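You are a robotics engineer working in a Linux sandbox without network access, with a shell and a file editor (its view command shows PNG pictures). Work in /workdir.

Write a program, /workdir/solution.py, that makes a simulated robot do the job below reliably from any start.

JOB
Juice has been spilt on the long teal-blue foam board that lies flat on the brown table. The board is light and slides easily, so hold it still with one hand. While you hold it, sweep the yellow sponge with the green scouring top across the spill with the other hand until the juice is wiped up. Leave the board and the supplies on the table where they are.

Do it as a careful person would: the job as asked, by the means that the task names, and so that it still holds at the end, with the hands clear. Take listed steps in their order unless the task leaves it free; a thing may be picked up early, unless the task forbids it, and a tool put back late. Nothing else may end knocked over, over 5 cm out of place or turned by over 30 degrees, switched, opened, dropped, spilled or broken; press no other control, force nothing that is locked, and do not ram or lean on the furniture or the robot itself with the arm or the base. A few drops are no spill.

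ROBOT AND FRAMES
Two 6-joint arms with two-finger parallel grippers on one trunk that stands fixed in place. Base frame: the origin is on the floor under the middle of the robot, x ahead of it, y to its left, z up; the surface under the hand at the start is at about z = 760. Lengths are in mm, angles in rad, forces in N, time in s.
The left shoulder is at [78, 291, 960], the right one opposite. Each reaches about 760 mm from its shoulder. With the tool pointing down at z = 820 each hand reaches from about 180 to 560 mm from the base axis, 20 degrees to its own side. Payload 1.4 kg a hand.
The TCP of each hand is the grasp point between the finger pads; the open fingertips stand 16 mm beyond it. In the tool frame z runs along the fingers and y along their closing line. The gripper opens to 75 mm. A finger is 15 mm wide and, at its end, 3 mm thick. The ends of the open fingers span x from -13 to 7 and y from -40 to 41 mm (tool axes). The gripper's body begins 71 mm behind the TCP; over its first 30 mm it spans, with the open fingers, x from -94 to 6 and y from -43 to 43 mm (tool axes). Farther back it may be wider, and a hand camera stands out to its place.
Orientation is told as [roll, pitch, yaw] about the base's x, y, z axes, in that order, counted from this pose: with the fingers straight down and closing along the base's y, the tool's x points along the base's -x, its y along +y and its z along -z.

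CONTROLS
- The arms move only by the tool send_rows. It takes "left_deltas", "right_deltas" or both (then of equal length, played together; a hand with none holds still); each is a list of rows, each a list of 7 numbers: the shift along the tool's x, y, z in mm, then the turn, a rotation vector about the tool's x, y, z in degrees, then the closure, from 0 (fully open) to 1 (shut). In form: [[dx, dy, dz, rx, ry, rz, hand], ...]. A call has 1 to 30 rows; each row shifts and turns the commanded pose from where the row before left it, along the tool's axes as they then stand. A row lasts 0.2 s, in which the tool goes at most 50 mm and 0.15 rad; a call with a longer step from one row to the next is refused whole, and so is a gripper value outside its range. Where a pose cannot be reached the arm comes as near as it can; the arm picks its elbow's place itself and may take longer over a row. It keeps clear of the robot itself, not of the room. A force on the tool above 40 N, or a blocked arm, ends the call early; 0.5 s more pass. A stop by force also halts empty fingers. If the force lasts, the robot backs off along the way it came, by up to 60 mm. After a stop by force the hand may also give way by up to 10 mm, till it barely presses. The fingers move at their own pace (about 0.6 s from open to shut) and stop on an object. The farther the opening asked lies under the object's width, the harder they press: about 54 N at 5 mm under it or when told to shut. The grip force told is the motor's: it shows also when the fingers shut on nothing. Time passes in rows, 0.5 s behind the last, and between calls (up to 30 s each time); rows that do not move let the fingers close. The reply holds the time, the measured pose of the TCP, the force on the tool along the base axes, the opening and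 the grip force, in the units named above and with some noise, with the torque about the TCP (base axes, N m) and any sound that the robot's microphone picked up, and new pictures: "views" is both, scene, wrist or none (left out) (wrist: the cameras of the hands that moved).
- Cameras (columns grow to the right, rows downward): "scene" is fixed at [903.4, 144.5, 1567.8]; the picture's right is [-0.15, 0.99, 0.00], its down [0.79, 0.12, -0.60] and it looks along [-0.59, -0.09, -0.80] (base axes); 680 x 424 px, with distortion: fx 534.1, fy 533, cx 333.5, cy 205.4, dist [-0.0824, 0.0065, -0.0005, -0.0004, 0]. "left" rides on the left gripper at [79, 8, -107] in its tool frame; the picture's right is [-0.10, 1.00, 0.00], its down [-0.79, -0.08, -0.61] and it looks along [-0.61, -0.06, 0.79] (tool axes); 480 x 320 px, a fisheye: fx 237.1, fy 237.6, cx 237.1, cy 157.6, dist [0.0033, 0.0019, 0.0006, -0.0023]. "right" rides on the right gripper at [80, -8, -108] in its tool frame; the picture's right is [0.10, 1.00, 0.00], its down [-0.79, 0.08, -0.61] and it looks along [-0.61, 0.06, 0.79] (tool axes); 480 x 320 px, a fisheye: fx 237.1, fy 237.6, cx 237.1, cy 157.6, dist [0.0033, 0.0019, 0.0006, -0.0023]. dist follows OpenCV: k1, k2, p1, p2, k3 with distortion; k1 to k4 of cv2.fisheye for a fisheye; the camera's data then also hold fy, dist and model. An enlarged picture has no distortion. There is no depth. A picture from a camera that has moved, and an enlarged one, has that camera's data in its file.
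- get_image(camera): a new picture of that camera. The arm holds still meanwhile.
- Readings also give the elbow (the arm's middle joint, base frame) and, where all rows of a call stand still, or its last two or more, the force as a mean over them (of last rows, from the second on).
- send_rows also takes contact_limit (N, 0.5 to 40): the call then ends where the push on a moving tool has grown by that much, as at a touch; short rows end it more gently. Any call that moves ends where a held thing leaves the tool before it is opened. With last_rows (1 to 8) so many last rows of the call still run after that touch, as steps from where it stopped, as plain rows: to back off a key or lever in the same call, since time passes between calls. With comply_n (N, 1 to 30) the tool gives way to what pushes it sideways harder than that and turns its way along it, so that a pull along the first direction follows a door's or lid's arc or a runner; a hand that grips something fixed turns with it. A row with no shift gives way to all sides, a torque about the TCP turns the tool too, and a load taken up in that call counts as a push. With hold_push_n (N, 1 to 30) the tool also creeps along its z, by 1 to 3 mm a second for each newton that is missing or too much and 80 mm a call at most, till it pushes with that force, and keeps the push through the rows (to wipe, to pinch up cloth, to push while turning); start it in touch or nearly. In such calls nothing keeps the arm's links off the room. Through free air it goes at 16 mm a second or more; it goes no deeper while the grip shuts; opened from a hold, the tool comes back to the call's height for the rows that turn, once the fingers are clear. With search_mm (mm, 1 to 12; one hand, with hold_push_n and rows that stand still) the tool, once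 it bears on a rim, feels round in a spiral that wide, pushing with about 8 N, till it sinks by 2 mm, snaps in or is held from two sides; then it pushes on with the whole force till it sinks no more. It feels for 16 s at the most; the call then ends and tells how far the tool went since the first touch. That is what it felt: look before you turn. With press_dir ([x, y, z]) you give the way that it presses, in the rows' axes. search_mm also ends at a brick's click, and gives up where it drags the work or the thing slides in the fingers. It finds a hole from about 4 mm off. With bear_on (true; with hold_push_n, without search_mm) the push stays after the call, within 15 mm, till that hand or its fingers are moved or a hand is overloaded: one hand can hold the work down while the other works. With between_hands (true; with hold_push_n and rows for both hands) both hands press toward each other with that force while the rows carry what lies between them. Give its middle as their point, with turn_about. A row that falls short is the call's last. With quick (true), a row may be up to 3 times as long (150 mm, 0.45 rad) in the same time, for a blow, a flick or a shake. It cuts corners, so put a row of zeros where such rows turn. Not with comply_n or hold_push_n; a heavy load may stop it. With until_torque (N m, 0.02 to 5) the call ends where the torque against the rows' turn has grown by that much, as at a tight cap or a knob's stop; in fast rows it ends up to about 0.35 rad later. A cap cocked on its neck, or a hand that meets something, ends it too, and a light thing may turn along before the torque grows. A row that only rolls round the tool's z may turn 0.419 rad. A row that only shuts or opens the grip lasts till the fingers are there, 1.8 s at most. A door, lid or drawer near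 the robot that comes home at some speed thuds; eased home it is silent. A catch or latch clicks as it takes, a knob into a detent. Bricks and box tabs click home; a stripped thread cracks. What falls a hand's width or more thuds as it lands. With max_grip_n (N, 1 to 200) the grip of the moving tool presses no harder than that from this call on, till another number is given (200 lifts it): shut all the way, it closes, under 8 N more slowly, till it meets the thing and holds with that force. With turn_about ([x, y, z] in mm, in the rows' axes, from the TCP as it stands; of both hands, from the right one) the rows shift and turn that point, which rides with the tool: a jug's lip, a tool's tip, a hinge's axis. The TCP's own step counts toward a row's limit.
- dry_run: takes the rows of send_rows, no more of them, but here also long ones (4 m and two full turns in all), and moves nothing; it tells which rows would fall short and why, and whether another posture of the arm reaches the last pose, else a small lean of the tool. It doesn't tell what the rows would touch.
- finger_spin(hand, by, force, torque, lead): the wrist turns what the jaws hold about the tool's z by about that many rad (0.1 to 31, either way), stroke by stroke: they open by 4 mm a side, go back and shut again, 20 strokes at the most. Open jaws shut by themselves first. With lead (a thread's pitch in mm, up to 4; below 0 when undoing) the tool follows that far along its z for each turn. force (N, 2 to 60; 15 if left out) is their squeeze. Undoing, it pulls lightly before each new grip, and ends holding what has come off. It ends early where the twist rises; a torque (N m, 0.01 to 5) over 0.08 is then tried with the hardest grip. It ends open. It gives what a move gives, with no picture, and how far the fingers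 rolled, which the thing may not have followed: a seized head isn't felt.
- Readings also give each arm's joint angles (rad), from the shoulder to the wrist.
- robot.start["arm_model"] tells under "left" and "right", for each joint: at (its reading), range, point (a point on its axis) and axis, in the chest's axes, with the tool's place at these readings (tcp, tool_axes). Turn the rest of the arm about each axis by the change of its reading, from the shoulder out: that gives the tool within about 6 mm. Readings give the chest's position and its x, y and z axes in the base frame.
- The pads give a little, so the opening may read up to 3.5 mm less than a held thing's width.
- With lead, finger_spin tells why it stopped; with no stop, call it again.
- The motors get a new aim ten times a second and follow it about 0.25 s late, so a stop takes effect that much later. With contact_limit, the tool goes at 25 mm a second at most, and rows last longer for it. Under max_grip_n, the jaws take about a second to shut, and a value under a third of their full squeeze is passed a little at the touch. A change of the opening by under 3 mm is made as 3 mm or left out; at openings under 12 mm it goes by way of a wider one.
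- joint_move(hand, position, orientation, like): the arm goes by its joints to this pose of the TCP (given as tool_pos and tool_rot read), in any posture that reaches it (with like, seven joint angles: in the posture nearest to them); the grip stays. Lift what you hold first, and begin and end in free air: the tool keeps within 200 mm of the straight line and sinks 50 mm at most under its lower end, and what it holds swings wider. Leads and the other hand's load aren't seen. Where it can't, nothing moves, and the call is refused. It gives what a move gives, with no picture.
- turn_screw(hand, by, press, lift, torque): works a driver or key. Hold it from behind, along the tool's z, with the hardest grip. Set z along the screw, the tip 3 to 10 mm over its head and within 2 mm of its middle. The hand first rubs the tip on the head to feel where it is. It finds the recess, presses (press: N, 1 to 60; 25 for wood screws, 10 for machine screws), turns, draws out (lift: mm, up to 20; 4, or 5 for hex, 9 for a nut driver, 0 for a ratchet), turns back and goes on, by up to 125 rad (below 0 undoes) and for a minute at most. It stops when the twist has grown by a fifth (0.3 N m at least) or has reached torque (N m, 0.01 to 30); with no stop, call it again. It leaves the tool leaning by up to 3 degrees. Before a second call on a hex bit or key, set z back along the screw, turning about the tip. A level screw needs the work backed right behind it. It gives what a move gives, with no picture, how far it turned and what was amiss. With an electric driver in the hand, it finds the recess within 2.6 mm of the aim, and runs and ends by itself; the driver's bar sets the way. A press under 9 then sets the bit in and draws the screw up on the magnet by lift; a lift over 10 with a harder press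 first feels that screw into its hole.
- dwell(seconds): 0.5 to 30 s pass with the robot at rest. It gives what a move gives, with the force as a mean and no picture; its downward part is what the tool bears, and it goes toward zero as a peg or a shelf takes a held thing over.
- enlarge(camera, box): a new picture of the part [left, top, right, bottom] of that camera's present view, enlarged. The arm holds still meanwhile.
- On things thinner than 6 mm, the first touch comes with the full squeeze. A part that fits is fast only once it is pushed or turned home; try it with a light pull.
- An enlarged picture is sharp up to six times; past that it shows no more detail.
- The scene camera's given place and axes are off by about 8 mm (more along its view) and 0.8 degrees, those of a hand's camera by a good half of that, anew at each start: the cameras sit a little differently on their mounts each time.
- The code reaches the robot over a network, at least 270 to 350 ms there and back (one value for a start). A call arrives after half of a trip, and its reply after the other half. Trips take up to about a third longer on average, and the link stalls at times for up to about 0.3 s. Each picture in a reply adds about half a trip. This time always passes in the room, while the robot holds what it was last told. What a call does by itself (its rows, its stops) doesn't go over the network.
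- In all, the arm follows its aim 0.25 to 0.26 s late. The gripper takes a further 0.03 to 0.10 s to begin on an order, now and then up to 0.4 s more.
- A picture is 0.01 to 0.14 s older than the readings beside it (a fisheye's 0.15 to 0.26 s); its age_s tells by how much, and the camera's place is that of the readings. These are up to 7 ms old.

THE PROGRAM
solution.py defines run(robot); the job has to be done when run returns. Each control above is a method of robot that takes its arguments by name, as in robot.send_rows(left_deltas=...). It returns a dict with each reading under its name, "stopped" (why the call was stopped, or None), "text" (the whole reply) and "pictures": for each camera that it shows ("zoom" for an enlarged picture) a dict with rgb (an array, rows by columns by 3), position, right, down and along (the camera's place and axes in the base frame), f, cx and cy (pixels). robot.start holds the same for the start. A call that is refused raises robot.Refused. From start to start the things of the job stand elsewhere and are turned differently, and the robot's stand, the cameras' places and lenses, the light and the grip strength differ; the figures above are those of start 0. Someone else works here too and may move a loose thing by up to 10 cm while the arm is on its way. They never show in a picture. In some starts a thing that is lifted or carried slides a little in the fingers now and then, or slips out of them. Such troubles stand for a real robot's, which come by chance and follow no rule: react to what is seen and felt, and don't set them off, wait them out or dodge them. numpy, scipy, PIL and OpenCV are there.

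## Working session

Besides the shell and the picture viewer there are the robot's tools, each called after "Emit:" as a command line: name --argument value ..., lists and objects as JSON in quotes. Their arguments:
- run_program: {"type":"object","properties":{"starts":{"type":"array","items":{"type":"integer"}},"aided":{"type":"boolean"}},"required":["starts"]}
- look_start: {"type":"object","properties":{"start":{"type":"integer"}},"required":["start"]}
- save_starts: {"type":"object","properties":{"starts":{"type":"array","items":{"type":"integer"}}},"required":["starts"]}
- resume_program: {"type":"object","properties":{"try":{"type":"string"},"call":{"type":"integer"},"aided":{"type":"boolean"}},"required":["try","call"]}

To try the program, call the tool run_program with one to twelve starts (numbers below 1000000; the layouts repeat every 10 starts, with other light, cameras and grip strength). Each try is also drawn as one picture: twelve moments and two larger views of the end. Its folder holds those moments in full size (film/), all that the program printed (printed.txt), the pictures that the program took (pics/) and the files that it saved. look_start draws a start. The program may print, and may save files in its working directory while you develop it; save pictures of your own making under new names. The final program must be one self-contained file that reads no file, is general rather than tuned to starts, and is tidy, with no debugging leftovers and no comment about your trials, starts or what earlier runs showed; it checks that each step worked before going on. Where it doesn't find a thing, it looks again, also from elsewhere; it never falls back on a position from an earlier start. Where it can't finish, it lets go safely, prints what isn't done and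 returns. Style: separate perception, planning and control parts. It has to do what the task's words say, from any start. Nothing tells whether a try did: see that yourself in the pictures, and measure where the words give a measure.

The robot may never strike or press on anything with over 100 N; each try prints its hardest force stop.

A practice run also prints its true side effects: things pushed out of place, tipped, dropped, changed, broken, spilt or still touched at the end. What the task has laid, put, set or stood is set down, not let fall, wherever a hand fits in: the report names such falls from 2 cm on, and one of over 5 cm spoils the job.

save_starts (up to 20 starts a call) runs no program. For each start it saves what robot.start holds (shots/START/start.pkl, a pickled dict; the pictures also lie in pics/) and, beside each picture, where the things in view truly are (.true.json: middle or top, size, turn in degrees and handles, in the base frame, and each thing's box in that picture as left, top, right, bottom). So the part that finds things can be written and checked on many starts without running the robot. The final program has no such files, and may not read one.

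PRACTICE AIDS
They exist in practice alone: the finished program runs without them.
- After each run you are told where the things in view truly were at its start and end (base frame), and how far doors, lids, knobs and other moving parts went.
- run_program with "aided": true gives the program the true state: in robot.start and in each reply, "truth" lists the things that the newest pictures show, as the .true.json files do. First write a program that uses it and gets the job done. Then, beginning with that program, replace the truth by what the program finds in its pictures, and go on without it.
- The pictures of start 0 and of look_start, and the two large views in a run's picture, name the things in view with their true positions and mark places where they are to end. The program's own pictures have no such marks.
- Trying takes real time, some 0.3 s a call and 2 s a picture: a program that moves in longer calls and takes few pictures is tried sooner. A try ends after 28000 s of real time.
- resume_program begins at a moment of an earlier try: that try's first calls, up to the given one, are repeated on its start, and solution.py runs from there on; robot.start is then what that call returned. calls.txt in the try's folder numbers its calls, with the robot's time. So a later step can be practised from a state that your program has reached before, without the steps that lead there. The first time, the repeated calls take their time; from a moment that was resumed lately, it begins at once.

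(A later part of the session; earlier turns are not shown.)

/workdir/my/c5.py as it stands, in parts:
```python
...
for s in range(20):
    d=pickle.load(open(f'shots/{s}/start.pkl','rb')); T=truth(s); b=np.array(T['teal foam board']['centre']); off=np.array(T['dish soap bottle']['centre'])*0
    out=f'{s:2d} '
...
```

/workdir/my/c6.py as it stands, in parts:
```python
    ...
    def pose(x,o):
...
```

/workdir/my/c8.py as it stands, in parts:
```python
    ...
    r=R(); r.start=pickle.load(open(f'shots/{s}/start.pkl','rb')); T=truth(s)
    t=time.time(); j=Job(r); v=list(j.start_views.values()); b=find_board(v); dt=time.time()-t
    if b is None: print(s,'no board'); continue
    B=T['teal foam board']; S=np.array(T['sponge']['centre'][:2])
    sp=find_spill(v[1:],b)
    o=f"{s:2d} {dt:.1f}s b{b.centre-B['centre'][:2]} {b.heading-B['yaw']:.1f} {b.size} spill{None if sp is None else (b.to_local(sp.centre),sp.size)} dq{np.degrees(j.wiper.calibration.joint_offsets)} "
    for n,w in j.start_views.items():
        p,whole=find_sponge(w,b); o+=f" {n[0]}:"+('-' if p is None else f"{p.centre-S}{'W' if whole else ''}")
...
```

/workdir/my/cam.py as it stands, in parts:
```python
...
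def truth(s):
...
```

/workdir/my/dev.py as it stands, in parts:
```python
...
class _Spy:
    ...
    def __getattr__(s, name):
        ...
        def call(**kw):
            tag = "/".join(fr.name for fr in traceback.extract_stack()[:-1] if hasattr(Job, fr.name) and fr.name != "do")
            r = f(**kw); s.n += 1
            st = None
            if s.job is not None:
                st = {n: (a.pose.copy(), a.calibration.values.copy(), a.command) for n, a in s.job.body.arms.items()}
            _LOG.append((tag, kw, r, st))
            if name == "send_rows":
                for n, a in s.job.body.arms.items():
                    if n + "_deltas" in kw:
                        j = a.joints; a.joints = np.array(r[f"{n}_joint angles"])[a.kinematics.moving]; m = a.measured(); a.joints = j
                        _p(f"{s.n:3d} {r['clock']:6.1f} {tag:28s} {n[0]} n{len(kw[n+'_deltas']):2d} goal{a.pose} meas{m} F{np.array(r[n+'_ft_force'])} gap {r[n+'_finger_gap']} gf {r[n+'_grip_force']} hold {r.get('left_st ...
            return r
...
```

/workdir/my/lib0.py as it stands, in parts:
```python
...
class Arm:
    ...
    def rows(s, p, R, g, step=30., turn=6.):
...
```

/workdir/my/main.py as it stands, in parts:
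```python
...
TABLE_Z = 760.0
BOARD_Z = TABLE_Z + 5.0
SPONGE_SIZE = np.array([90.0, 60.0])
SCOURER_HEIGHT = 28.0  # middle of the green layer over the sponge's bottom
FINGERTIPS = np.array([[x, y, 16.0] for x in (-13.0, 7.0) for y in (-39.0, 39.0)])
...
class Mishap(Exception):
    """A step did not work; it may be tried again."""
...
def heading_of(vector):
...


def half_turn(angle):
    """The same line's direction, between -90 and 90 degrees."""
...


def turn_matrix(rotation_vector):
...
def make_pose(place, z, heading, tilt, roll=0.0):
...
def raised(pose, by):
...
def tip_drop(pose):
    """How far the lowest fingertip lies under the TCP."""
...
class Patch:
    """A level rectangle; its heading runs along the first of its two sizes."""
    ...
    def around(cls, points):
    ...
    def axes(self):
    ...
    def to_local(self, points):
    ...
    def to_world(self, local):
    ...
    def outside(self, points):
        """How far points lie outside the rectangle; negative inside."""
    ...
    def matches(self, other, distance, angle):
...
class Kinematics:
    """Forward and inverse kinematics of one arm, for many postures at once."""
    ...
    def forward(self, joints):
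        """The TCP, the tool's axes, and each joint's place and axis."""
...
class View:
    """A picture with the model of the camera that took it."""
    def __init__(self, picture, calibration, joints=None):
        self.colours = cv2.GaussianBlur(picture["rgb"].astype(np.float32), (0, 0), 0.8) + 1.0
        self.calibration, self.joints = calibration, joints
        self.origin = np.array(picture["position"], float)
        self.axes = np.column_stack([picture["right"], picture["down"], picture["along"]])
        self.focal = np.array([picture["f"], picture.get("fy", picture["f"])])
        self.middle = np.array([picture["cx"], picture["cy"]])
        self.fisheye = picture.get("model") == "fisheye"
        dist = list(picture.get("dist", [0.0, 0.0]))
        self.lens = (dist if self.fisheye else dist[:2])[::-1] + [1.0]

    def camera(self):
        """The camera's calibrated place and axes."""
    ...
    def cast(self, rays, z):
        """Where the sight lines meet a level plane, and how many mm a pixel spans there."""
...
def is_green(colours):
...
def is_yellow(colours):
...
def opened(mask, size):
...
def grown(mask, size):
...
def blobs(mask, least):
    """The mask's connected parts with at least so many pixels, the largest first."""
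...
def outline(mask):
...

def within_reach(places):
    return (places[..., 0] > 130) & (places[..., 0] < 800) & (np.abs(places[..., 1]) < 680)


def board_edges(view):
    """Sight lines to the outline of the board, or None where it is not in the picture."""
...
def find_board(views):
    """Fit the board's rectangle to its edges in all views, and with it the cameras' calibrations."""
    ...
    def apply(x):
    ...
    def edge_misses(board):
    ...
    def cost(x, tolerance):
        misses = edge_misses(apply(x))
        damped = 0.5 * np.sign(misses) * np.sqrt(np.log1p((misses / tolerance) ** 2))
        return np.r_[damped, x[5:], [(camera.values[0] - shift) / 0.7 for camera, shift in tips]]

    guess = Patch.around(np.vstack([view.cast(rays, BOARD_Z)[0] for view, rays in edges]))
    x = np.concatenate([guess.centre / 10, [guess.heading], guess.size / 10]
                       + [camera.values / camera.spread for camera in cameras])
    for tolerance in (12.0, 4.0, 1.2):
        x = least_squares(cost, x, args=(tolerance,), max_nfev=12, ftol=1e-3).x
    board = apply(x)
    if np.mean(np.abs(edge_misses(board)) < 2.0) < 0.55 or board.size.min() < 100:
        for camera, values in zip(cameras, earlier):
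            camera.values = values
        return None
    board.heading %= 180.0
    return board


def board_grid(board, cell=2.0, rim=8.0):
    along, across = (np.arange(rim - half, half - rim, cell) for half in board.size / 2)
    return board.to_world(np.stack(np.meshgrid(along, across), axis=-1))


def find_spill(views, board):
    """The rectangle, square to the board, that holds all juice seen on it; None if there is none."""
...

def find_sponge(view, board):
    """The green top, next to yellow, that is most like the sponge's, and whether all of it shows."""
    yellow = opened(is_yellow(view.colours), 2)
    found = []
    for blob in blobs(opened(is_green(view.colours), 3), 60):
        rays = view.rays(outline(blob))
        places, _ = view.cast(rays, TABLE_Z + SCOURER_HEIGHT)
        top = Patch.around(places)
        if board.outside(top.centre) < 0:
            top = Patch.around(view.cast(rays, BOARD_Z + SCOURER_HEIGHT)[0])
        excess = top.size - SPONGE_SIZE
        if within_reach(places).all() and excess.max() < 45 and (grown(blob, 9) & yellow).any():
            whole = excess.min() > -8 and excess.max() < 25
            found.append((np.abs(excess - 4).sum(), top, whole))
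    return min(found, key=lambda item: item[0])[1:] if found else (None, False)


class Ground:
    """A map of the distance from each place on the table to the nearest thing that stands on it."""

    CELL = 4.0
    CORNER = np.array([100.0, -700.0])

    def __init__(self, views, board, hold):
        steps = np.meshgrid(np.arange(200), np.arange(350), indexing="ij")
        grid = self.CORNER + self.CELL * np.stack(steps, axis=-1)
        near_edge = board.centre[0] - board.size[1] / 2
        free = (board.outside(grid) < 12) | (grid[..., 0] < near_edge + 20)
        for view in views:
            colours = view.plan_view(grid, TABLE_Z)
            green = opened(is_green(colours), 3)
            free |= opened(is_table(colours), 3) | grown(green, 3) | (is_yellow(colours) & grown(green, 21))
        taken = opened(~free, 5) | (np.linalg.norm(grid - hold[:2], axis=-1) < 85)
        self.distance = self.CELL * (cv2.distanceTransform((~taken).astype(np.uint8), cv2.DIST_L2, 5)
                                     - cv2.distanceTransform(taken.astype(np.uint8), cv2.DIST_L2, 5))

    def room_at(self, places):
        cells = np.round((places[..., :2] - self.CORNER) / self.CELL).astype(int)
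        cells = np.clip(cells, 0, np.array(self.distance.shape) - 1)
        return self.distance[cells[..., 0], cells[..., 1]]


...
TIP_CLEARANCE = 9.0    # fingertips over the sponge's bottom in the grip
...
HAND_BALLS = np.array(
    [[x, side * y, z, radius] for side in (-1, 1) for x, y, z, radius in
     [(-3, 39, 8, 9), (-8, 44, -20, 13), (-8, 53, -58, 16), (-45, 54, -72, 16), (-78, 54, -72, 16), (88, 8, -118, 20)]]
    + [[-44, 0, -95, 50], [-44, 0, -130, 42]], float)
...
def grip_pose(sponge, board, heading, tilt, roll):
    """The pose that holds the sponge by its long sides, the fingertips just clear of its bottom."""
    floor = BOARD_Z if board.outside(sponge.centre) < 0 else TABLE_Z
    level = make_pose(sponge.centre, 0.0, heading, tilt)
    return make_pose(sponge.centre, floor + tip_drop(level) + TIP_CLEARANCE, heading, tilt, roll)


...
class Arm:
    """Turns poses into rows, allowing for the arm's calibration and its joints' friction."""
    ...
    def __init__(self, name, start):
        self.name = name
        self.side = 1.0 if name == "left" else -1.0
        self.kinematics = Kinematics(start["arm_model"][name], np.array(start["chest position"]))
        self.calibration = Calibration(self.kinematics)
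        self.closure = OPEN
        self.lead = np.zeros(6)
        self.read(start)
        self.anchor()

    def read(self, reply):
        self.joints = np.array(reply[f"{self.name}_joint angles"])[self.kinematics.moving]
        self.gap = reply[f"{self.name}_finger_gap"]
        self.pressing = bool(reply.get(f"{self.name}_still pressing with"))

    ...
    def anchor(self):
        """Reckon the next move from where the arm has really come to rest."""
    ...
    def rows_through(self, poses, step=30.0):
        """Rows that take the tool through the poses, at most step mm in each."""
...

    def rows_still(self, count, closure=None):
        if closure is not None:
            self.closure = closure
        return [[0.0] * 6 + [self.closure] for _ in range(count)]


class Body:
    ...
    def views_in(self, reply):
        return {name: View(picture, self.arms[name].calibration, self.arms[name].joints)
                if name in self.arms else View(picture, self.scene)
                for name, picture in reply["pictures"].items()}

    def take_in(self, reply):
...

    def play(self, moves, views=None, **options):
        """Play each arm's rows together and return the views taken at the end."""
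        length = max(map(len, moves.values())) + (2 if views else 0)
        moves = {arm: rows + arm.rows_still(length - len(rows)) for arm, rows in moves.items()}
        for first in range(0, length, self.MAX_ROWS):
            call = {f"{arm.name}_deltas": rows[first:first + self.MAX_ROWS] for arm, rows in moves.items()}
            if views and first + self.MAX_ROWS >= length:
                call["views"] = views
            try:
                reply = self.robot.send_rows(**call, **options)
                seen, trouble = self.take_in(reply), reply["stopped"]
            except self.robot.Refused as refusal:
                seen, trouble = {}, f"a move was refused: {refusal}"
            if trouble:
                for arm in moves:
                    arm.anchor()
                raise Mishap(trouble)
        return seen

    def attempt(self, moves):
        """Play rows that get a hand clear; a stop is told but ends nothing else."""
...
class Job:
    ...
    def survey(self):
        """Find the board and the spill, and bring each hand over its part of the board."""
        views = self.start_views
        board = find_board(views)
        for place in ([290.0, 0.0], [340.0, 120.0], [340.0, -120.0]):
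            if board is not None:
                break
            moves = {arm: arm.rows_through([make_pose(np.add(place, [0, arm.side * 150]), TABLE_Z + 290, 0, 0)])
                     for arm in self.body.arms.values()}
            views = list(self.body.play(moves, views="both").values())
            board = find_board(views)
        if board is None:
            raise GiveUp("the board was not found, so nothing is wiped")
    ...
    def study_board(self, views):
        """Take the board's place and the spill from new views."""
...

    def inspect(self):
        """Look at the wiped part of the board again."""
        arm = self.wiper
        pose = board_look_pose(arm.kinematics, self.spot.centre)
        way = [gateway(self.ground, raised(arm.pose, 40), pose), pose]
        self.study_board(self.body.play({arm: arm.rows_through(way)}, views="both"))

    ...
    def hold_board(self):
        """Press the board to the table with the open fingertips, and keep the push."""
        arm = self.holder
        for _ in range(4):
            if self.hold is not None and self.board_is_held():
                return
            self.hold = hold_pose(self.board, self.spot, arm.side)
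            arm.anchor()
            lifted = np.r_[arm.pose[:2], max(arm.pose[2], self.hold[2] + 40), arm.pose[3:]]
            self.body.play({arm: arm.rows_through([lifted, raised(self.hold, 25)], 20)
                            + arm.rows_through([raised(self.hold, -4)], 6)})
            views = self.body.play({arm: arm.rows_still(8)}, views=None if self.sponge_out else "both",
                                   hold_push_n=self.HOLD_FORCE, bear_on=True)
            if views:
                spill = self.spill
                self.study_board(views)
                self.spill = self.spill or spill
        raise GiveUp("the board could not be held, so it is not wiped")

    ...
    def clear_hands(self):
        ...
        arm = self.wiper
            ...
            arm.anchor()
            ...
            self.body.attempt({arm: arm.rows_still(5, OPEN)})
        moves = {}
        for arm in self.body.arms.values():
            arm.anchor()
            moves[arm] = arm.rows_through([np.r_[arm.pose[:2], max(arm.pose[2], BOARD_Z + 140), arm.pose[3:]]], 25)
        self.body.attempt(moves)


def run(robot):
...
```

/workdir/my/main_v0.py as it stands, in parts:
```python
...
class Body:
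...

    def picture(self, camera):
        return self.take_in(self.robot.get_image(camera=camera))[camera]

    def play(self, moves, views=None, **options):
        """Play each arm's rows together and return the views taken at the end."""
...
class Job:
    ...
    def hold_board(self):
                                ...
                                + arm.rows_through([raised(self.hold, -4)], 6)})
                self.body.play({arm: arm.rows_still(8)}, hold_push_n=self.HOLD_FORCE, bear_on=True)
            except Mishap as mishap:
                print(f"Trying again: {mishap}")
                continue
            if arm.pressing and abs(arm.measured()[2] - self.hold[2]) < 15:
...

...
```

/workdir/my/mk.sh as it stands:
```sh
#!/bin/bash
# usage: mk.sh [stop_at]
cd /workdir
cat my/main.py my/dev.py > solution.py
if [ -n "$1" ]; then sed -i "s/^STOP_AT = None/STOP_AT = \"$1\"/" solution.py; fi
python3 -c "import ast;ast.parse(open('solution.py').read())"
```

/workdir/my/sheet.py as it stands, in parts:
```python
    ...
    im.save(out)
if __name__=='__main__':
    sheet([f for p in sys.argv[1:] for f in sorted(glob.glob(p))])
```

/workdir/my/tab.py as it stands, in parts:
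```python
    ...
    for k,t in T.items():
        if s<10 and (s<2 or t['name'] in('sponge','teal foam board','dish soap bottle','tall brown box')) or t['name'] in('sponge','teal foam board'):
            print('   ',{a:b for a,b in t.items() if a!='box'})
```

View /workdir/my/a.png

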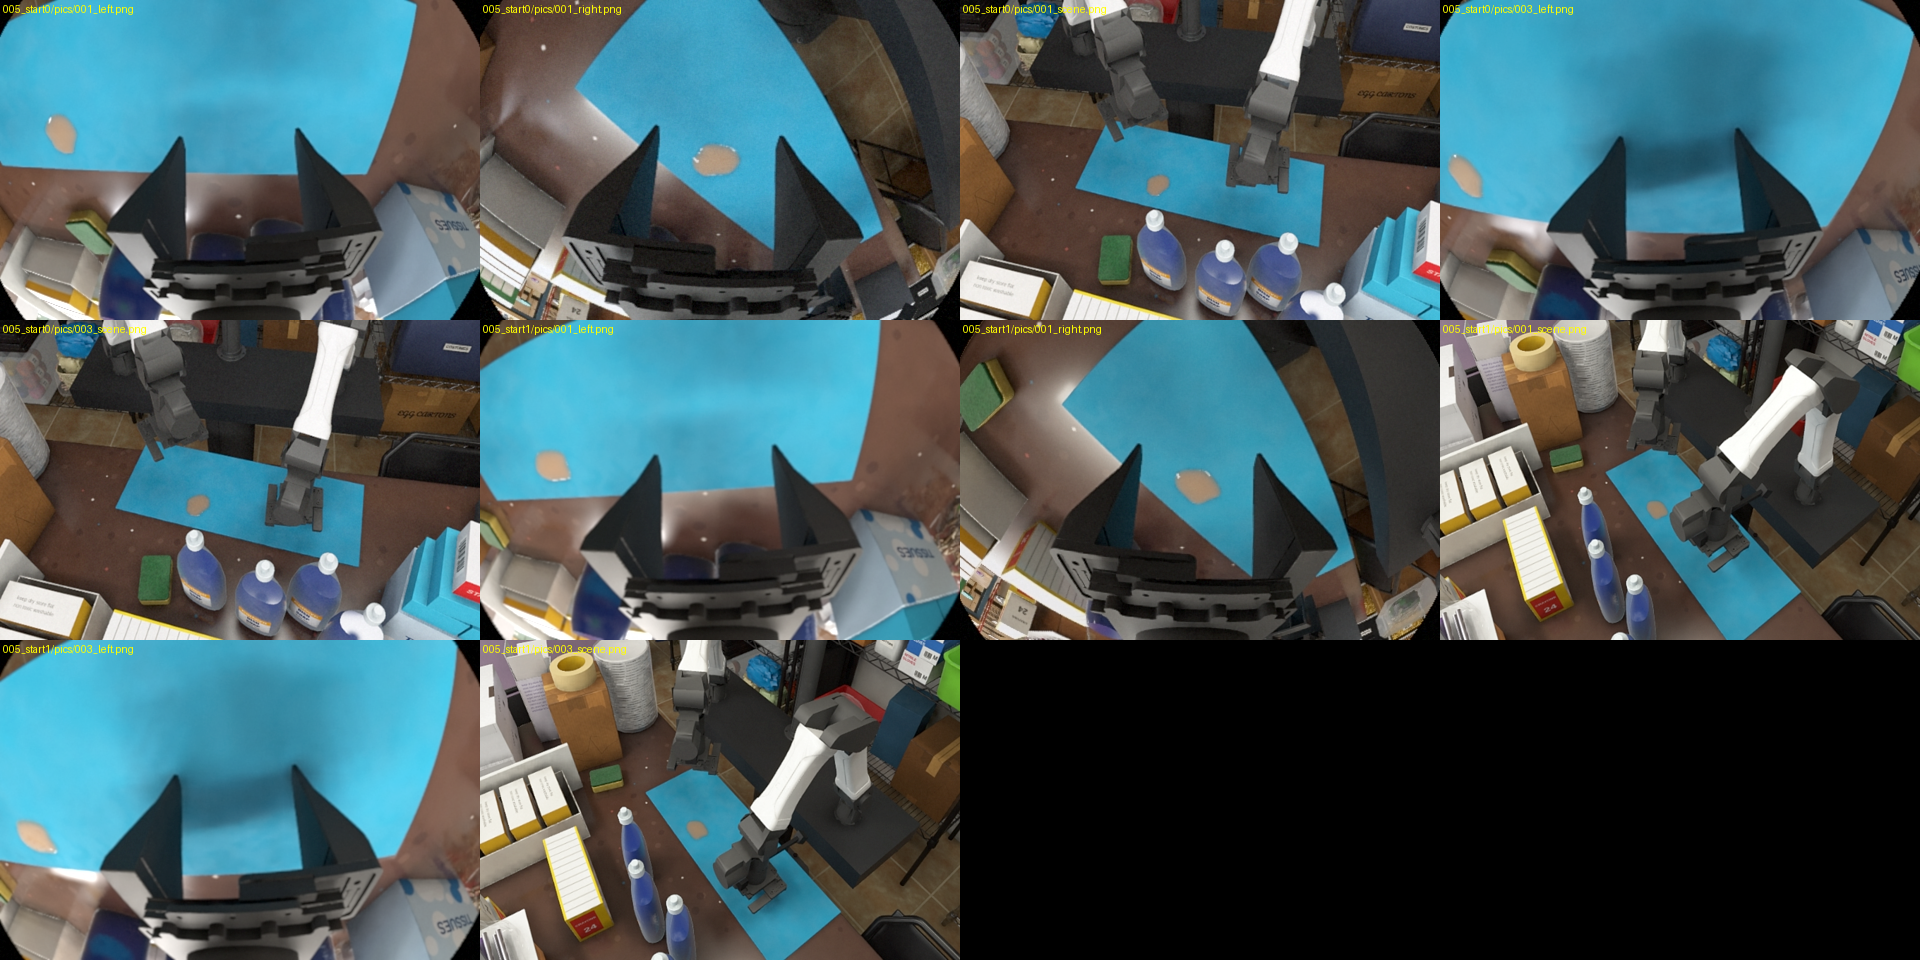

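```bash
cd /workdir; python3 - <<'E'
import pickle,numpy as np,cv2,sys
sys.path.insert(0,'my')
L=pickle.load(open('runs/005_start1/log.pkl','rb'))
r=L[1][2]
for n in ('left','right'):
    rgb=r['pictures'][n]['rgb']; print({k:v for k,v in r['pictures'][n].items() if k!='rgb'})
E
cat > my/fake.py <<'E'
"""A rough offline stand-in for the robot: kinematics, play in the joints, boxes, ray-cast pictures."""
import pickle, copy, numpy as np, cv2, sys
from scipy.spatial.transform import Rotation as Rot
import main as M
from cam import truth
BOTTLE1={0:(615,35),1:(565,85)}
def room(s):
    import json
    things=[t for c in ('scene','left','right') for t in json.load(open(f'/workdir/shots/{s}/pics/000_{c}.true.json'))['things']]
    for t in things:
        if t['name']=='tall brown box': return np.array(t['centre'][:2])-[540,-420]
        if t['name']=='paper plate pack': return np.array(t['centre'][:2])-[350,-495]
        if t['name']=='dish soap bottle' and abs(t['yaw']-68)<.5: return np.array(t['centre'][:2])-[615,85]
    return room((s+10)%20)
OBST=[((615,85),68,(96,53,258),(60,70,150)),((650,205),70,(96,53,258),(60,70,150)),((625,305),62,(96,53,258),(60,70,150)),((695,375),65,(96,53,258),(60,70,150)),
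 ((540,-420),80,(165,170,303),(120,75,35)),((350,-495),0,(160,160,270),(170,170,170)),((760,45),84,(220,85,115),(200,200,200)),((732,-192),87,(200,60,140),(200,200,200)),
 ((730,-305),-8,(200,10,165),(200,200,200)),((635,555),70,(240,240,240),(110,140,190))]
def finger_mask(n):
    m=np.zeros((320,480),np.uint8)
    o=0 if n=='right' else 0
    cv2.fillPoly(m,[np.array([[180,125],[170,235],[300,240],[298,134],[385,238],[345,320],[125,320],[88,230]])],1)
    return m>0
class Refused(Exception): pass
class Fake:
    Refused=Refused
    def __init__(s,start,seed=0,move=None,slip=None,err=1.0,boardmove=None):
        rng=s.rng=np.random.default_rng(seed)
        st=s.st=pickle.load(open(f'/workdir/shots/{start}/start.pkl','rb')); T=truth(start)
        off=room(start); s.obst=[(M.Patch(np.array(c)+off,y,np.array(z[:2],float)),z[2],col) for c,y,z,col in OBST]
        s.near=200+off[0]
        B=T['teal foam board']; s.board=M.Patch(np.array(B['centre'][:2]),B['yaw'],np.array([600.,220]))
        S=T['sponge']; C=np.array(S['corners'])[:,:2]; e=max([C[1]-C[0],C[2]-C[1]],key=np.linalg.norm)
        s.sponge=M.Patch(np.array(S['centre'][:2]),M.half_turn(M.heading_of(e)),np.array([90.,60])); s.home=copy.deepcopy(s.sponge)
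        g=np.stack(np.meshgrid(np.arange(-40,40,2.),np.arange(-40,40,2.)),-1).reshape(-1,2)
        s.juice=g[(g[:,0]/33)**2+(g[:,1]/26)**2<1]+[-97,-54]; s.passes=np.zeros(len(s.juice))
        s.k={n:M.Kinematics(st['arm_model'][n],np.array(st['chest position'])) for n in ('left','right')}
        s.q={n:np.array(st[n+'_joint angles'])[s.k[n].moving] for n in s.k}
        s.dq={n:np.radians([.6,.6,1,1.3,1.3,2])*rng.normal(size=6)*err for n in s.k}
        s.cmd={n:[v[0] for v in s.k[n].forward(s.q[n])[:2]] for n in s.k}; s.free={n:s.q[n].copy() for n in s.k}
        s.gap={n:75. for n in s.k}; s.hold={n:None for n in s.k}; s.held=None; s.clock=0
        s.mount={}
        for n in s.k:
            p=st['pictures'][n]; t,a=s.cmd[n]; A=np.column_stack([p['right'],p['down'],p['along']])
            s.mount[n]=(a.T@(p['position']-t),a.T@A,rng.normal(size=3)*2.5*err,np.radians(.3)*rng.normal(size=3)*err)
        s.serr=(rng.normal(size=3)*5*err,np.radians(.5)*rng.normal(size=3)*err)
        s.move,s.slip,s.boardmove=move,slip,boardmove; s.minclear=(999,''); s.events=[]; s.npic=0; s.ncall=0; s.carried=0; s.contact=0; s.armgap=999
        s.start=s.reply(['scene','left','right']); s.start['arm_model']=st['arm_model']
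    def true(s,n):
        t,a,p,_=s.k[n].forward(s.q[n]+s.dq[n]); return t[0],a[0],p[0]
    def render(s,n):
        p=dict(s.st['pictures'][n]); s.npic+=1
        if n=='scene':
            A=np.column_stack([p['right'],p['down'],p['along']]); o=p['position']+A@s.serr[0]; A=A@M.turn_matrix(s.serr[1])
        else:
            mp,mA,dp,dr=s.mount[n]; t,a=[v[0] for v in s.k[n].forward(s.q[n])[:2]]; A=a@mA
            p.update(position=t+a@mp,right=A[:,0],down=A[:,1],along=A[:,2])
            t,a,_=s.true(n); A=a@mA; o=t+a@mp+A@dp; A=A@M.turn_matrix(dr)
        H,W=p['rgb'].shape[:2]; key=(n,H,W)
        if key not in s.__dict__.setdefault('rays',{}):
            s.rays[key]=M.View(p,None).rays(np.stack(np.meshgrid(np.arange(W),np.arange(H)),-1).reshape(-1,2))
        d=s.rays[key]@A.T; img=np.tile(np.array([45.,45,48]),(len(d),1)); best=np.full(len(d),1e9)
        t=(760-o[2])/np.minimum(d[:,2],-1e-6); P=o+d*t[:,None]; m=(P[:,0]>s.near)&(P[:,0]<950)&(abs(P[:,1])<900); img[m]=(85,58,52); best[m]=t[m]
        def box(pt,z0,z1,col):
            oo=np.r_[pt.to_local(o[:2]),o[2]]; dd=np.column_stack([d[:,:2]@pt.axes.T,d[:,2]])+1e-12
            a=(np.r_[-pt.size/2,z0]-oo)/dd; b=(np.r_[pt.size/2,z1]-oo)/dd
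            tn=np.minimum(a,b).max(1); tf=np.maximum(a,b).min(1); m=(tn<tf)&(tn>0)&(tn<best); img[m]=col; best[m]=tn[m]; return m
        m=box(s.board,760,765,(45,165,205))
        if (s.passes<1).any():
            l=s.board.to_local((o+d[m]*best[m,None])[:,:2]); G=np.zeros((302,112),bool); J=((s.juice[s.passes<1]+[301,111])/2).astype(int); G[J[:,0],J[:,1]]=1
            I=((l+[301,111])/2).astype(int); w=np.where(m)[0][G[I[:,0],I[:,1]]]; img[w]=(170,135,120)
        z=765 if s.board.outside(s.sponge.centre)<0 else 760
        box(s.sponge,z,z+24,(150,135,40)); box(s.sponge,z+24,z+32,(45,100,45))
        for pt,h,col in s.obst: box(pt,760,760+h,col)
        img=img.reshape(H,W,3)
        if n!='scene': img[finger_mask(n)]=(25,25,25)
        p['rgb']=np.clip(cv2.GaussianBlur(img,(0,0),.7)+s.rng.normal(size=img.shape)*2,0,255).astype(np.uint8); return p
    def reply(s,cams,stopped=None):
        r={'stopped':stopped,'clock':s.clock,'chest position':s.st['chest position'],'pictures':{c:s.render(c) for c in cams}}
        for n in s.k:
            r[n+'_joint angles']=list(np.insert(s.q[n],2,0)); r[n+'_finger_gap']=s.gap[n]; r[n+'_ft_force']=[0,0,0]; r[n+'_grip_force']=0
            if s.hold[n]: r[n+'_still pressing with']=s.hold[n]
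        return r
    def ik(s,n,t,a,q):
        for _ in range(30):
            T,A,P,S=[v[0] for v in s.k[n].forward(q)]
            e=np.r_[t-T,200*Rot.from_matrix(a@A.T).as_rotvec()]
            if abs(e).max()<.05: break
            J=np.hstack([np.cross(S,T-P),200*S]); q=np.clip(q+np.clip(np.linalg.solve(J@J.T+20*np.eye(6),J@e),-.3,.3),*s.k[n].limits)
        return q,abs(e).max()
    def step(s,n,row,push):
        t,a=s.cmd[n]; row=np.array(row,float)
        assert np.linalg.norm(row[:3])<=50 and np.radians(np.linalg.norm(row[3:6]))<=.15,row
        if abs(row[:6]).max()>0: s.hold[n]=None
        t=t+a@row[:3]; a=a@M.turn_matrix(np.radians(row[3:6]))
        if push: t=t+a[:,2]*8
        s.cmd[n]=[t,a]; q,e=s.ik(n,t,a,s.q[n])
        if e>2: s.events.append(f'short {e:.0f} {n} {t.round()}')
        F=M.Arm.FRICTION; s.q[n]=s.free[n]=np.clip(s.free[n],q-F,q+F)
        T,A,P=s.true(n); tips=T+M.FINGERTIPS*[1,s.gap[n]/75,1]@A.T
        surf=np.where(s.board.outside(tips[:,:2])<0,765.,760.)
        if not s.held: surf=np.where(s.sponge.outside(tips[:,:2])<0,790,surf)
        pen=(surf-tips[:,2]).max(); pressed=False
        if n=='right' and s.held:
            low=(765 if s.board.outside(T[:2])<30 else 760)-(T[2]-s.held[2]); pressed=low>3; pen=max(pen,low-3)
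        if pen>0:
            t0,a0=[v[0] for v in s.k[n].forward(s.q[n])[:2]]; s.q[n],_=s.ik(n,t0+[0,0,pen],a0,s.q[n]); T,A,P=s.true(n)
            if pen>45: s.events.append(f'deep {pen:.0f}')
        if push and pen>0: s.cmd[n][0]=t+[0,0,max(0,pen-20)]; s.hold[n]=push
        balls=np.vstack([T+M.HAND_BALLS[:,:3]@A.T,P[[3,4]],(P[2]+P[3])/2]); rad=np.r_[M.HAND_BALLS[:,3],45,45,45]
        s.__dict__.setdefault('balls',{})[n]=(balls,rad)
        if len(s.balls)==2:
            (b1,r1),(b2,r2)=s.balls.values(); s.armgap=min(s.armgap,(np.linalg.norm(b1[:,None]-b2,axis=2)-r1[:,None]-r2).min())
        for i,(pt,h,_) in enumerate(s.obst):
            dd=np.column_stack([np.abs(pt.to_local(balls[:,:2]))-pt.size/2,balls[:,2]-760-h]); c=np.linalg.norm(np.maximum(dd,0),axis=1)-rad
            if c.min()<s.minclear[0]: s.minclear=(round(c.min()),f'obst{i} ball{c.argmin()} {n} call{s.ncall}')
        if n!='right': 
            if s.boardmove is not None and T[2]<s.boardmove[0]: s.board.centre=s.board.centre+s.boardmove[1]; s.boardmove=None
            return
        hd=M.heading_of(A[:,1])-90
        if s.move is not None and np.linalg.norm(T-np.r_[s.sponge.centre,776])<s.move[0]:
            s.sponge.centre=s.sponge.centre+s.move[1]; s.sponge.heading+=s.move[2]; s.home=copy.deepcopy(s.sponge); s.move=None; s.events.append('moved')
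        if row[6]>.5 and s.gap[n]>70:
            l=s.sponge.to_local(T[:2])
            if abs(l[0])<40 and abs(l[1])<25 and T[2]<810:
                s.held=(M.Patch(T[:2],hd,0).to_local(s.sponge.centre),s.sponge.heading-hd,T[2]-(765 if s.board.outside(T[:2])<0 else 760)); s.gap[n]=36.; s.events.append(f'grip {l.round()} {M.half_turn(s.held[1]):.0f} z{s.held[2]:.0f}')
            else: s.gap[n]=0.; s.events.append('missed')
        if row[6]<.5:
            if s.held: s.events.append(f'release {T[2]-s.held[2]-760:.0f}')
            s.gap[n]=75.; s.held=None
        if s.held:
            s.sponge=M.Patch(M.Patch(T[:2],hd,0).to_world(s.held[0]),hd+s.held[1],s.sponge.size); s.carried+=1
            for i,(pt,h,_) in enumerate(s.obst):
                c=pt.outside(s.sponge.to_world(np.array([[1,1],[1,-1],[-1,1],[-1,-1],[0,1],[0,-1]])*s.sponge.size/2)).min()
                if c<s.minclear[0]: s.minclear=(round(c),f'obst{i} sponge call{s.ncall}')
            inside=s.sponge.outside(s.board.to_world(s.juice))<-6
            if pressed and s.hold['left']: s.passes+=inside&~s.__dict__.get('was',np.zeros_like(inside)); s.was=inside; s.contact+=1
            if s.slip is not None and s.carried==s.slip:
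                s.events.append(f'slip from {T[2]-s.held[2]-760:.0f}'); s.held=None; s.gap[n]=0.; return 'left the tool'
    def send_rows(s,left_deltas=None,right_deltas=None,views=None,hold_push_n=None,**kw):
        s.ncall+=1; rows={n:r for n,r in (('left',left_deltas),('right',right_deltas)) if r is not None}
        N={len(r) for r in rows.values()}; assert len(N)==1 and 1<=min(N)<=30,N
        stop=None
        for i in range(min(N)):
            for n,r in rows.items(): stop=s.step(n,r[i],hold_push_n) or stop
            s.clock+=.2
            if stop:
                for n in rows: s.cmd[n]=[v[0] for v in s.k[n].forward(s.q[n])[:2]]
                break
        s.clock+=1
        return s.reply({None:[],'wrist':list(rows),'both':['scene']+list(rows),'scene':['scene']}[views],stop)
    def get_image(s,camera): s.ncall+=1; s.clock+=.5; return s.reply([camera])
    def dwell(s,seconds): s.ncall+=1; s.clock+=seconds+.4; return s.reply([])
    def summary(s):
        return f"t{s.clock:.0f} calls{s.ncall} pics{s.npic} passes{s.passes.min():.0f}/{s.passes.mean():.1f} back{np.linalg.norm(s.sponge.centre-s.home.centre):.0f}/{s.sponge.heading-s.home.heading:.0f} clear{s.minclear} arms{s.armgap:.0f} {s.events}"
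if __name__=='__main__':
    for st in map(int,sys.argv[1:]):
        r=Fake(st,st); M.run(r); print(st,r.summary())
E
python3 - <<'E'
s=open('/workdir/my/main.py').read()
s=s.replace('''SPONGE_SIZE = np.array''','''BOARD_SIZE = np.array([600.0, 220.0])
SPONGE_SIZE = np.array''',1)
s=s.replace('''        misses = edge_misses(apply(x))
        damped = 0.5 * np.sign(misses) * np.sqrt(np.log1p((misses / tolerance) ** 2))
        return np.r_[damped, x[5:], [(camera.values[0] - shift) / 0.7 for camera, shift in tips]]
''','''        board = apply(x)
        misses = edge_misses(board)
        damped = 0.5 * np.sign(misses) * np.sqrt(np.log1p((misses / tolerance) ** 2))
        return np.r_[damped, x[5:], (board.size - BOARD_SIZE) / 2.0,
                     [(camera.values[0] - shift) / 0.7 for camera, shift in tips]]
''')
s=s.replace('''    def play(self, moves''','''    def picture(self, camera):
        return self.take_in(self.robot.get_image(camera=camera))[camera]

    def play(self, moves''')
s=s.replace('''            views = self.body.play({arm: arm.rows_still(8)}, views=None if self.sponge_out else "both",
                                   hold_push_n=self.HOLD_FORCE, bear_on=True)
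            if views:
                spill = self.spill
                self.study_board(views)
                self.spill = self.spill or spill
''','''            self.body.play({arm: arm.rows_still(8)}, hold_push_n=self.HOLD_FORCE, bear_on=True)
            if not self.sponge_out:
                self.check_board()
''')
s=s.replace('''    def inspect(self):''','''    def check_board(self):
        """Make sure that the board still lies where it was seen; if not, study it anew."""
        view = self.body.picture(self.wiper.name)
        if not board_is_in_place(view, self.board):
            self.spot = self.spill = None
            self.start_views = [view, self.body.picture("scene")]
            raise Mishap("the board has been moved")

    def inspect(self):''')
s=s.replace('''def board_grid(''','''def board_is_in_place(view, board):
    """Whether the board's outline in this view lies on the rectangle, in its length and in its width."""
    rays = board_edges(view)
    if rays is None:
        return False
    misses = board.outside(view.cast(rays, BOARD_Z)[0])
    return np.mean(misses > 12) < 0.05 and np.mean(np.abs(misses) < 12) > 0.5


def board_grid(''')
open('/workdir/my/main.py','w').write(s)
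E
time python3 my/fake.py 0 1 2 3 4 5 6 7 8 9
```

```text
{'position': array([244.6, 291.9, 975.3]), 'right': array([0.1581, 0.9873, 0.0119]), 'down': array([ 0.7747, -0.1316,  0.6185]), 'along': array([ 0.6122, -0.0886, -0.7857]), 'f': 237.1, 'cx': 237.1, 'cy': 157.6, 'fy': 237.6, 'dist': array([ 0.0033,  0.0019,  0.0006, -0.0023]), 'model': 'fisheye', 'age_s': 0.231}
{'position': array([ 247.1, -101.2, 1011.1]), 'right': array([-0.7928,  0.6095,  0.0102]), 'down': array([0.4789, 0.6124, 0.629 ]), 'along': array([ 0.377 ,  0.5036, -0.7774]), 'f': 237.1, 'cx': 237.1, 'cy': 157.6, 'fy': 237.6, 'dist': array([ 0.0033,  0.0019,  0.0006, -0.0023]), 'model': 'fisheye', 'age_s': 0.194}
The juice is wiped up and the sponge is back in its place.
0 t58 calls17 pics12 passes3/5.7 back0/-0 clear(-1, 'obst0 ball10 right call7') arms60 ['grip [7. 1.] -0 z26', 'release -3']
The juice is wiped up and the sponge is back in its place.
1 t61 calls17 pics12 passes3/5.8 back0/-0 clear(16, 'obst8 ball4 right call14') arms29 ['grip [2. 0.] 0 z27', 'release -3']
The juice is wiped up and the sponge is back in its place.
2 t62 calls17 pics12 passes3/5.8 back0/-0 clear(58, 'obst0 ball4 right call13') arms46 ['grip [ 7. -2.] 0 z27', 'release -3']
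The juice is wiped up and the sponge is back in its place.
3 t65 calls17 pics12 passes1/5.3 back0/-0 clear(24, 'obst4 ball4 right call15') arms44 ['grip [-1. -2.] 0 z28', 'release -3']
The juice is wiped up and the sponge is back in its place.
4 t59 calls17 pics12 passes3/5.6 back0/-0 clear(4, 'obst0 ball9 right call7') arms57 ['grip [12.  1.] -0 z26', 'release -3']
The juice is wiped up and the sponge is back in its place.
5 t59 calls17 pics12 passes3/5.9 back0/-0 clear(48, 'obst4 ball11 right call6') arms46 ['grip [2. 0.] 0 z26', 'release -3']
The juice is wiped up and the sponge is back in its place.
6 t67 calls17 pics12 passes3/5.7 back0/-0 clear(19, 'obst4 ball4 right call8') arms53 ['grip [8. 1.] -0 z28', 'release -3']
The juice is wiped up and the sponge is back in its place.
7 t60 calls17 pics12 passes3/5.7 back0/0 clear(20, 'obst4 ball5 right call6') arms35 ['grip [8. 6.] -0 z28', 'release -3']
The juice is wiped up and the sponge is back in its place.
8 t56 calls17 pics12 passes3/5.8 back0/-0 clear(50, 'obst0 ball4 right call11') arms37 ['grip [-0.  1.] -0 z26', 'release -3']
Trying again: the sponge is no longer where it was seen
Trying again: the sponge is no longer where it was seen
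The juice is wiped up and the sponge is back in its place.
9 t78 calls23 pics16 passes3/5.6 back0/-0 clear(1, 'obst0 ball10 right call13') arms55 ['grip [8. 3.] -1 z26', 'release -3']
real	1m22.700s
user	2m25.747s
sys	0m3.116s
```

```bash
cd /workdir; python3 - <<'E'
s=open('/workdir/my/main.py').read()
a=s.index('def board_is_in_place('); b=s.index('def board_grid(')
s=s[:a]+s[b:]
s=s.replace('''        view = self.body.picture(self.wiper.name)
        if not board_is_in_place(view, self.board):
            self.spot = self.spill = None
''','''        view = self.body.picture(self.wiper.name)
        spill = find_spill([view], self.board)
        if spill is None or not spill.matches(self.spill, 15, 90):
            self.spot = self.spill = None
''')
s=s.replace('''        """Make sure that the board still lies where it was seen; if not, study it anew."""''','''        """Make sure that the spill, and so the board, is still where it was seen; if not, survey anew."""''')
s=s.replace('''    def rows_still(self''','''    def rows_up_to(self, z):
        """Rows that lift the tool straight up to this height, if it is lower."""
        return self.rows_through([raised(self.pose, z - self.pose[2])], 20) if self.pose[2] < z else []

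    def rows_still(self''')
s=s.replace('''            lifted = np.r_[arm.pose[:2], max(arm.pose[2], self.hold[2] + 40), arm.pose[3:]]
            self.body.play({arm: arm.rows_through([lifted, raised(self.hold, 25)], 20)
''','''            self.body.play({arm: arm.rows_up_to(self.hold[2] + 40) + arm.rows_through([raised(self.hold, 25)], 20)
''')
s=s.replace('''        moves = {}
        for arm in self.body.arms.values():
            arm.anchor()
            moves[arm] = arm.rows_through([np.r_[arm.pose[:2], max(arm.pose[2], BOARD_Z + 140), arm.pose[3:]]], 25)
        self.body.attempt(moves)
''','''        self.lift_hands(BOARD_Z + 140)

    def lift_hands(self, z):
        for arm in self.body.arms.values():
            arm.anchor()
        self.body.attempt({arm: arm.rows_up_to(z) for arm in self.body.arms.values()})
''')
s=s.replace('''        views = self.start_views
        board = find_board(views)
''','''        self.lift_hands(BOARD_Z + 100)
        views = self.start_views
        board = find_board(views)
''')
s=s.replace('''        for first in range(0, length, self.MAX_ROWS):''','''        seen = {}
        for first in range(0, length, self.MAX_ROWS):''')
open('/workdir/my/main.py','w').write(s)
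E
cat > my/ft.py <<'E'
import sys,main as M,fake,numpy as np
np.set_printoptions(precision=1,suppress=True,linewidth=200)
def tr(name):
    f=getattr(M,name)
    def g(*a,**k):
        r=f(*a,**k); print('  ',name,str(r).replace('array','').replace('np.float64','')); return r
    setattr(M,name,g)
for n in ('find_board','find_spill','find_sponge','plan_trip','gateway','table_look_pose'): tr(n)
st=int(sys.argv[1]); kw=eval('dict('+(sys.argv[2] if len(sys.argv)>2 else '')+')'); kw.setdefault('seed',st)
r=fake.Fake(st,**kw); print(r.sponge); M.run(r); print(r.summary())
E
python3 my/ft.py 9
```

```text
Patch(centre=array([650., -76.]), heading=np.float64(2.5733594631768284), size=array([90., 60.]))
   find_board Patch(centre=([421.6,  94.9]), heading=(90.52450307776243), size=([599.6, 222.7]))
   find_sponge (Patch(centre=([650.1, -80.1]), heading=2.821929931640625, size=([96.9, 61.2])), np.True_)
   find_sponge (Patch(centre=([661.6, -82.2]), heading=3.076427698135376, size=([104.8,  68.6])), np.True_)
   find_sponge (Patch(centre=([659.9, -76.5]), heading=3.5439438819885254, size=([104.7,  62.7])), np.True_)
   find_spill Patch(centre=([477.8,   0.5]), heading=(90.52450307776243), size=([70., 52.]))
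   find_board Patch(centre=([422.7,  93.8]), heading=(90.75687298246191), size=([600.2, 221.6]))
   find_spill Patch(centre=([477.8,   0.4]), heading=(90.75687298246191), size=([68., 54.]))
   find_spill Patch(centre=([477.8,   0.4]), heading=(90.75687298246191), size=([68., 54.]))
   table_look_pose [ 480.   -86.7 1015.     2.3   25.     0. ]
   find_board Patch(centre=([421.9,  96.1]), heading=(90.10152120961536), size=([600. , 221.9]))
   find_sponge (Patch(centre=([656.2, -78.8]), heading=2.5662925243377686, size=([100.1,  60.4])), np.True_)
   plan_trip Plan(take=([656.2, -78.8, 785.6,   2.6,  42. ,  10. ]), wipe_heading=(33.06923637868838), leave=([656.2, -78.8, 785.6,   2.6,  42. ,  10. ]))
   gateway [ 513.2 -115.8  886.8    2.6   42.    10. ]
   find_sponge (Patch(centre=([663. , -75.4]), heading=3.0173897743225098, size=([117.2,  66.4])), np.False_)
Trying again: the sponge is no longer where it was seen
   gateway [474.5 -53.7 886.8   2.6  42.   10. ]
   table_look_pose [ 480.   -83.3 1015.     2.7   25.     0. ]
   find_board Patch(centre=([421.8,  96.1]), heading=(90.09734340500295), size=([600.1, 221.9]))
   find_sponge (Patch(centre=([655.9, -79.4]), heading=2.729736804962158, size=([100.2,  61.5])), np.True_)
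   plan_trip Plan(take=([655.9, -79.4, 785.6,   2.7,  42. ,  10. ]), wipe_heading=(33.069311016374336), leave=([655.9, -79.4, 785.6,   2.7,  42. ,  10. ]))
   gateway [ 513.  -116.5  886.8    2.7   42.    10. ]
   find_sponge (Patch(centre=([662.7, -75.4]), heading=2.80135440826416, size=([117.1,  66.2])), np.False_)
Trying again: the sponge is no longer where it was seen
   gateway [474.3 -54.4 886.8   2.7  42.   10. ]
   table_look_pose [ 480.   -83.3 1015.     2.7   25.     0. ]
   find_board Patch(centre=([421.8,  96.2]), heading=(90.08961126517768), size=([600. , 221.9]))
   find_sponge (Patch(centre=([656. , -79.2]), heading=2.3568477630615234, size=([100.1,  61.5])), np.True_)
   plan_trip Plan(take=([656. , -79.2, 785.9,   2.4,  38. ,  10. ]), wipe_heading=(33.06944919256742), leave=([656. , -79.2, 785.9,   2.4,  38. ,  10. ]))
   gateway [ 516.7 -116.5  890.2    2.4   38.    10. ]
   find_sponge (Patch(centre=([660.7, -75.9]), heading=3.1080477237701416, size=([112.2,  65.6])), np.True_)
   gateway [ 539.5 -145.9  814.5    3.1   38.    10. ]
   gateway [ 539.5 -145.9  814.5    3.1   38.    10. ]
   find_sponge (Patch(centre=([660.2, -75.8]), heading=2.2049732208251953, size=([110.2,  64.5])), np.True_)
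   gateway [478.2 -87.8 886.8   3.1  38.   10. ]
   find_board Patch(centre=([428.6,  94.6]), heading=(90.15464554239603), size=([599.8, 222. ]))
   find_spill None
The juice is wiped up and the sponge is back in its place.
t78 calls23 pics16 passes3/5.6 back0/-0 clear(1, 'obst0 ball10 right call13') arms55 ['grip [8. 3.] -1 z26', 'release -3']
```

```bash
cd /workdir; python3 - <<'E'
s=open('/workdir/my/main.py').read()
a=s.index('def find_sponge('); b=s.index('class Ground:')
s=s[:a]+'''def fit_scourer(view, rays, guess, floor):
    """The green layer whose silhouette suits these sight lines best, and the share of them that it suits."""
    def misses(x):
        layer = Patch(x[:2], x[2], SPONGE_SIZE)
        cast = [view.cast(rays, floor + height + x[3]) for height in SCOURER_HEIGHTS]
        return np.min([layer.outside(places) / pixel for places, pixel in cast], axis=0) + 0.5

    x = np.r_[guess.centre, guess.heading, 0.0]
    for tolerance in (6.0, 1.5):
        x = least_squares(lambda x: np.r_[damped(misses(x), tolerance), x[3] / 4.0], x, max_nfev=15).x
    return Patch(x[:2], half_turn(x[2]), SPONGE_SIZE), np.mean(np.abs(misses(x)) < 3.0)


def find_sponge(view, board):
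    """The green top, next to yellow, that is most like the sponge's, and whether enough of it shows to be sure."""
    yellow = opened(is_yellow(view.colours), 2)
    found = []
    for blob in blobs(opened(is_green(view.colours), 3), 60):
        pixels = outline(blob)
        rays = view.rays(pixels[::max(1, len(pixels) // 80)])
        places, _ = view.cast(rays, TABLE_Z + SCOURER_HEIGHTS[1])
        guess = Patch.around(places)
        excess = guess.size - SPONGE_SIZE
        if within_reach(places).all() and excess.max() < 50 and (grown(blob, 9) & yellow).any():
            top, share = fit_scourer(view, rays, guess, surface_z(board, guess.centre))
            found.append((share - np.abs(excess - 4).sum() / 100, top, share > 0.7 and excess.min() > -8))
    return max(found, key=lambda item: item[0])[1:] if found else (None, False)


'''+s[b:]
s=s.replace('''SCOURER_HEIGHT = 28.0  # middle of the green layer over the sponge's bottom''','''SCOURER_HEIGHTS = (24.0, 28.0, 32.0)  # through the green layer, over the sponge's bottom''')
s=s.replace('''        misses = edge_misses(board)
        damped = 0.5 * np.sign(misses) * np.sqrt(np.log1p((misses / tolerance) ** 2))
        return np.r_[damped, x[5:],''','''        return np.r_[damped(edge_misses(board), tolerance), x[5:],''')
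s=s.replace('''def within_reach(''','''def damped(misses, tolerance):
    """Residuals for a fit in which misses far beyond the tolerance count for little."""
    return 0.5 * np.sign(misses) * np.sqrt(np.log1p((misses / tolerance) ** 2))


def surface_z(board, place):
    return BOARD_Z if board.outside(place) < 0 else TABLE_Z


def within_reach(''')
s=s.replace('''    floor = BOARD_Z if board.outside(sponge.centre) < 0 else TABLE_Z
    level = make_pose(sponge.centre, 0.0, heading, tilt)
    return make_pose(sponge.centre, floor + tip_drop(level) + TIP_CLEARANCE, heading, tilt, roll)''','''    z = surface_z(board, sponge.centre) + tip_drop(make_pose(sponge.centre, 0.0, heading, tilt)) + TIP_CLEARANCE
    return make_pose(sponge.centre, z, heading, tilt, roll)''')
open('/workdir/my/main.py','w').write(s)
E
sed -i 's/v=list(j.start_views.values())/v=j.start_views/; s/for n,w in j.start_views.items():/for n,w in zip(r.start["pictures"],j.start_views):/; s/ dq{np.degrees(j.wiper.calibration.joint_offsets)} / /' my/c8.py; python3 my/c8.py;  python3 my/fake.py 9 4 7
```

```text
 0 0.3s b[10.8 1.3] 0.3 [599.9 220. ] spill(([-102., -53.]), ([44., 50.])) s:[10.6 0.5]W r:[11.8 0.3]W l:-
 1 0.5s b[ 1.4 -5.7] -0.1 [597.4 218.1] spill(([-99.7, -53.1]), ([62., 44.])) s:[-1.5 -6.4]W r:[ 6.5 -0.7] l:[ 4.9 -13.3]W
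 2 0.4s b[ 4.1 -0.9] 0.1 [599.9 218.5] spill(([-102. , -54.2]), ([56., 42.])) s:[ 4.2 -0.4]W r:[ 4.1 -2. ]W l:[ 7.8 -4.9]
 3 0.3s b[0.7 4.8] 0.7 [599. 219.9] spill(([-101.5, -53.9]), ([60., 44.])) s:[3. 6.1]W r:[9.2 7.9]W l:[6.5 1.9]W
 4 0.3s b[3. 2.1] 0.4 [599.8 219.9] spill(([-100.9, -52.9]), ([58., 42.])) s:[2. 1.8]W r:[8.4 4. ]W l:-
 5 0.3s b[ 0.5 -1.9] -0.2 [599.7 219.2] spill(([-99.8, -52.6]), ([60., 46.])) s:[-1. -2.8]W r:[ 1.4 -3.7]W l:[ 6.9 -11.3]W
 6 0.3s b[5.9 3.7] -0.3 [599.2 219.6] spill(([-98.6, -52.8]), ([58., 50.])) s:[-5.8 23.9] r:[ -3.3 -11. ] l:[7.1 1.8]W
 7 0.2s b[4. 0.8] 0.3 [598.8 219.3] spill(([-97.4, -54.7]), ([52., 42.])) s:[4.9 2.3]W r:[43.2 39.2] l:[10.2 -5.2]W
 8 0.2s b[ 6.5 -3.7] 0.0 [599.9 219.5] spill(([-98.9, -53.7]), ([58., 44.])) s:[ 6.4 -4. ]W r:[ 7.1 -5.1]W l:[ 14.6 -26.9]
 9 0.3s b[ 5.9 -4.6] -0.0 [598.4 219.2] spill(([-99.2, -54.6]), ([56., 42.])) s:[ 0.6 -3.5]W r:[ 7.7 -4.7]W l:[13.7 -4.7]W
10 0.4s b[3.1 0. ] 0.2 [599.2 219.6] spill(([-100.6, -52.8]), ([46., 54.])) s:[-0.7 -1.1] r:[ 6.8 -0.5]W l:[ 7.9 -8.5]W
11 0.3s b[-2.4 2.3] 0.1 [599.6 218.1] spill(([-101.8, -54.1]), ([60., 46.])) s:[-2.8 2.3]W r:[ 8.7 43.1] l:[ 2.5 -6.7]W
12 0.3s b[4.3 3. ] 0.6 [602.1 219.1] spill(([-103.1, -53.5]), ([56., 40.])) s:[11.2 -2.5]W r:[6.2 3.2]W l:[ 8.5 -0.6]
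13 0.3s b[1.2 6.8] 0.7 [599.6 219.6] spill(([-101.8, -63.8]), ([52., 24.])) s:[6.6 0.8]W r:[38.2 62.3] l:[ 3. -2.1]
14 0.2s b[1.2 4.8] -0.4 [599.6 219.2] spill(([-101.8, -53.6]), ([60., 44.])) s:[0.4 4.5]W r:[1.9 2.4]W l:[ 6.4 31.4]
15 0.2s b[-4.3 -3.1] 0.6 [600.3 219.4] spill(([-101.1, -54.7]), ([62., 46.])) s:[-2.6 -2.7]W r:[ 0. -3.1]W l:[ 4.9 -9. ]W
16 0.3s b[ 7.5 -1.7] -0.0 [600.6 220.9] spill(([-98.3, -54.5]), ([60., 52.])) s:[10. -3.1]W r:[-21.4 -32.2] l:[12.6 -7.5]W
17 0.3s b[-3.4 -2.3] 0.9 [601.6 220.4] spill(([-98.8, -55.2]), ([60., 46.])) s:[ 3.3 -2.4]W r:[27.7 2.5] l:[ 6.8 -10.4]W
18 0.2s b[0.3 2. ] 0.2 [600.2 219.2] spill(([-101.1, -54.6]), ([66., 50.])) s:[ 0.4 -0.2]W r:[2.6 1.4]W l:[12.2 -8.8]
19 0.3s b[-0. -2.9] 0.7 [600.4 220.9] spillNone s:[ 2.8 -1.8]W r:[ 6.5 -1.2]W l:[36.9 54.2]
The juice is wiped up and the sponge is back in its place.
9 t59 calls17 pics12 passes3/5.8 back0/-0 clear(3, 'obst0 ball10 right call7') arms51 ['grip [-2.  1.] -1 z26', 'release -3']
The juice is wiped up and the sponge is back in its place.
4 t59 calls17 pics12 passes2/5.8 back0/-0 clear(10, 'obst0 ball9 right call7') arms57 ['grip [ 0. -1.] -0 z26', 'release -3']
The juice is wiped up and the sponge is back in its place.
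7 t61 calls17 pics12 passes3/5.8 back0/0 clear(20, 'obst4 ball5 right call6') arms35 ['grip [4. 5.] -0 z28', 'release -3']
```

```bash
cd /workdir; my/mk.sh
```

```text
(no output)
```

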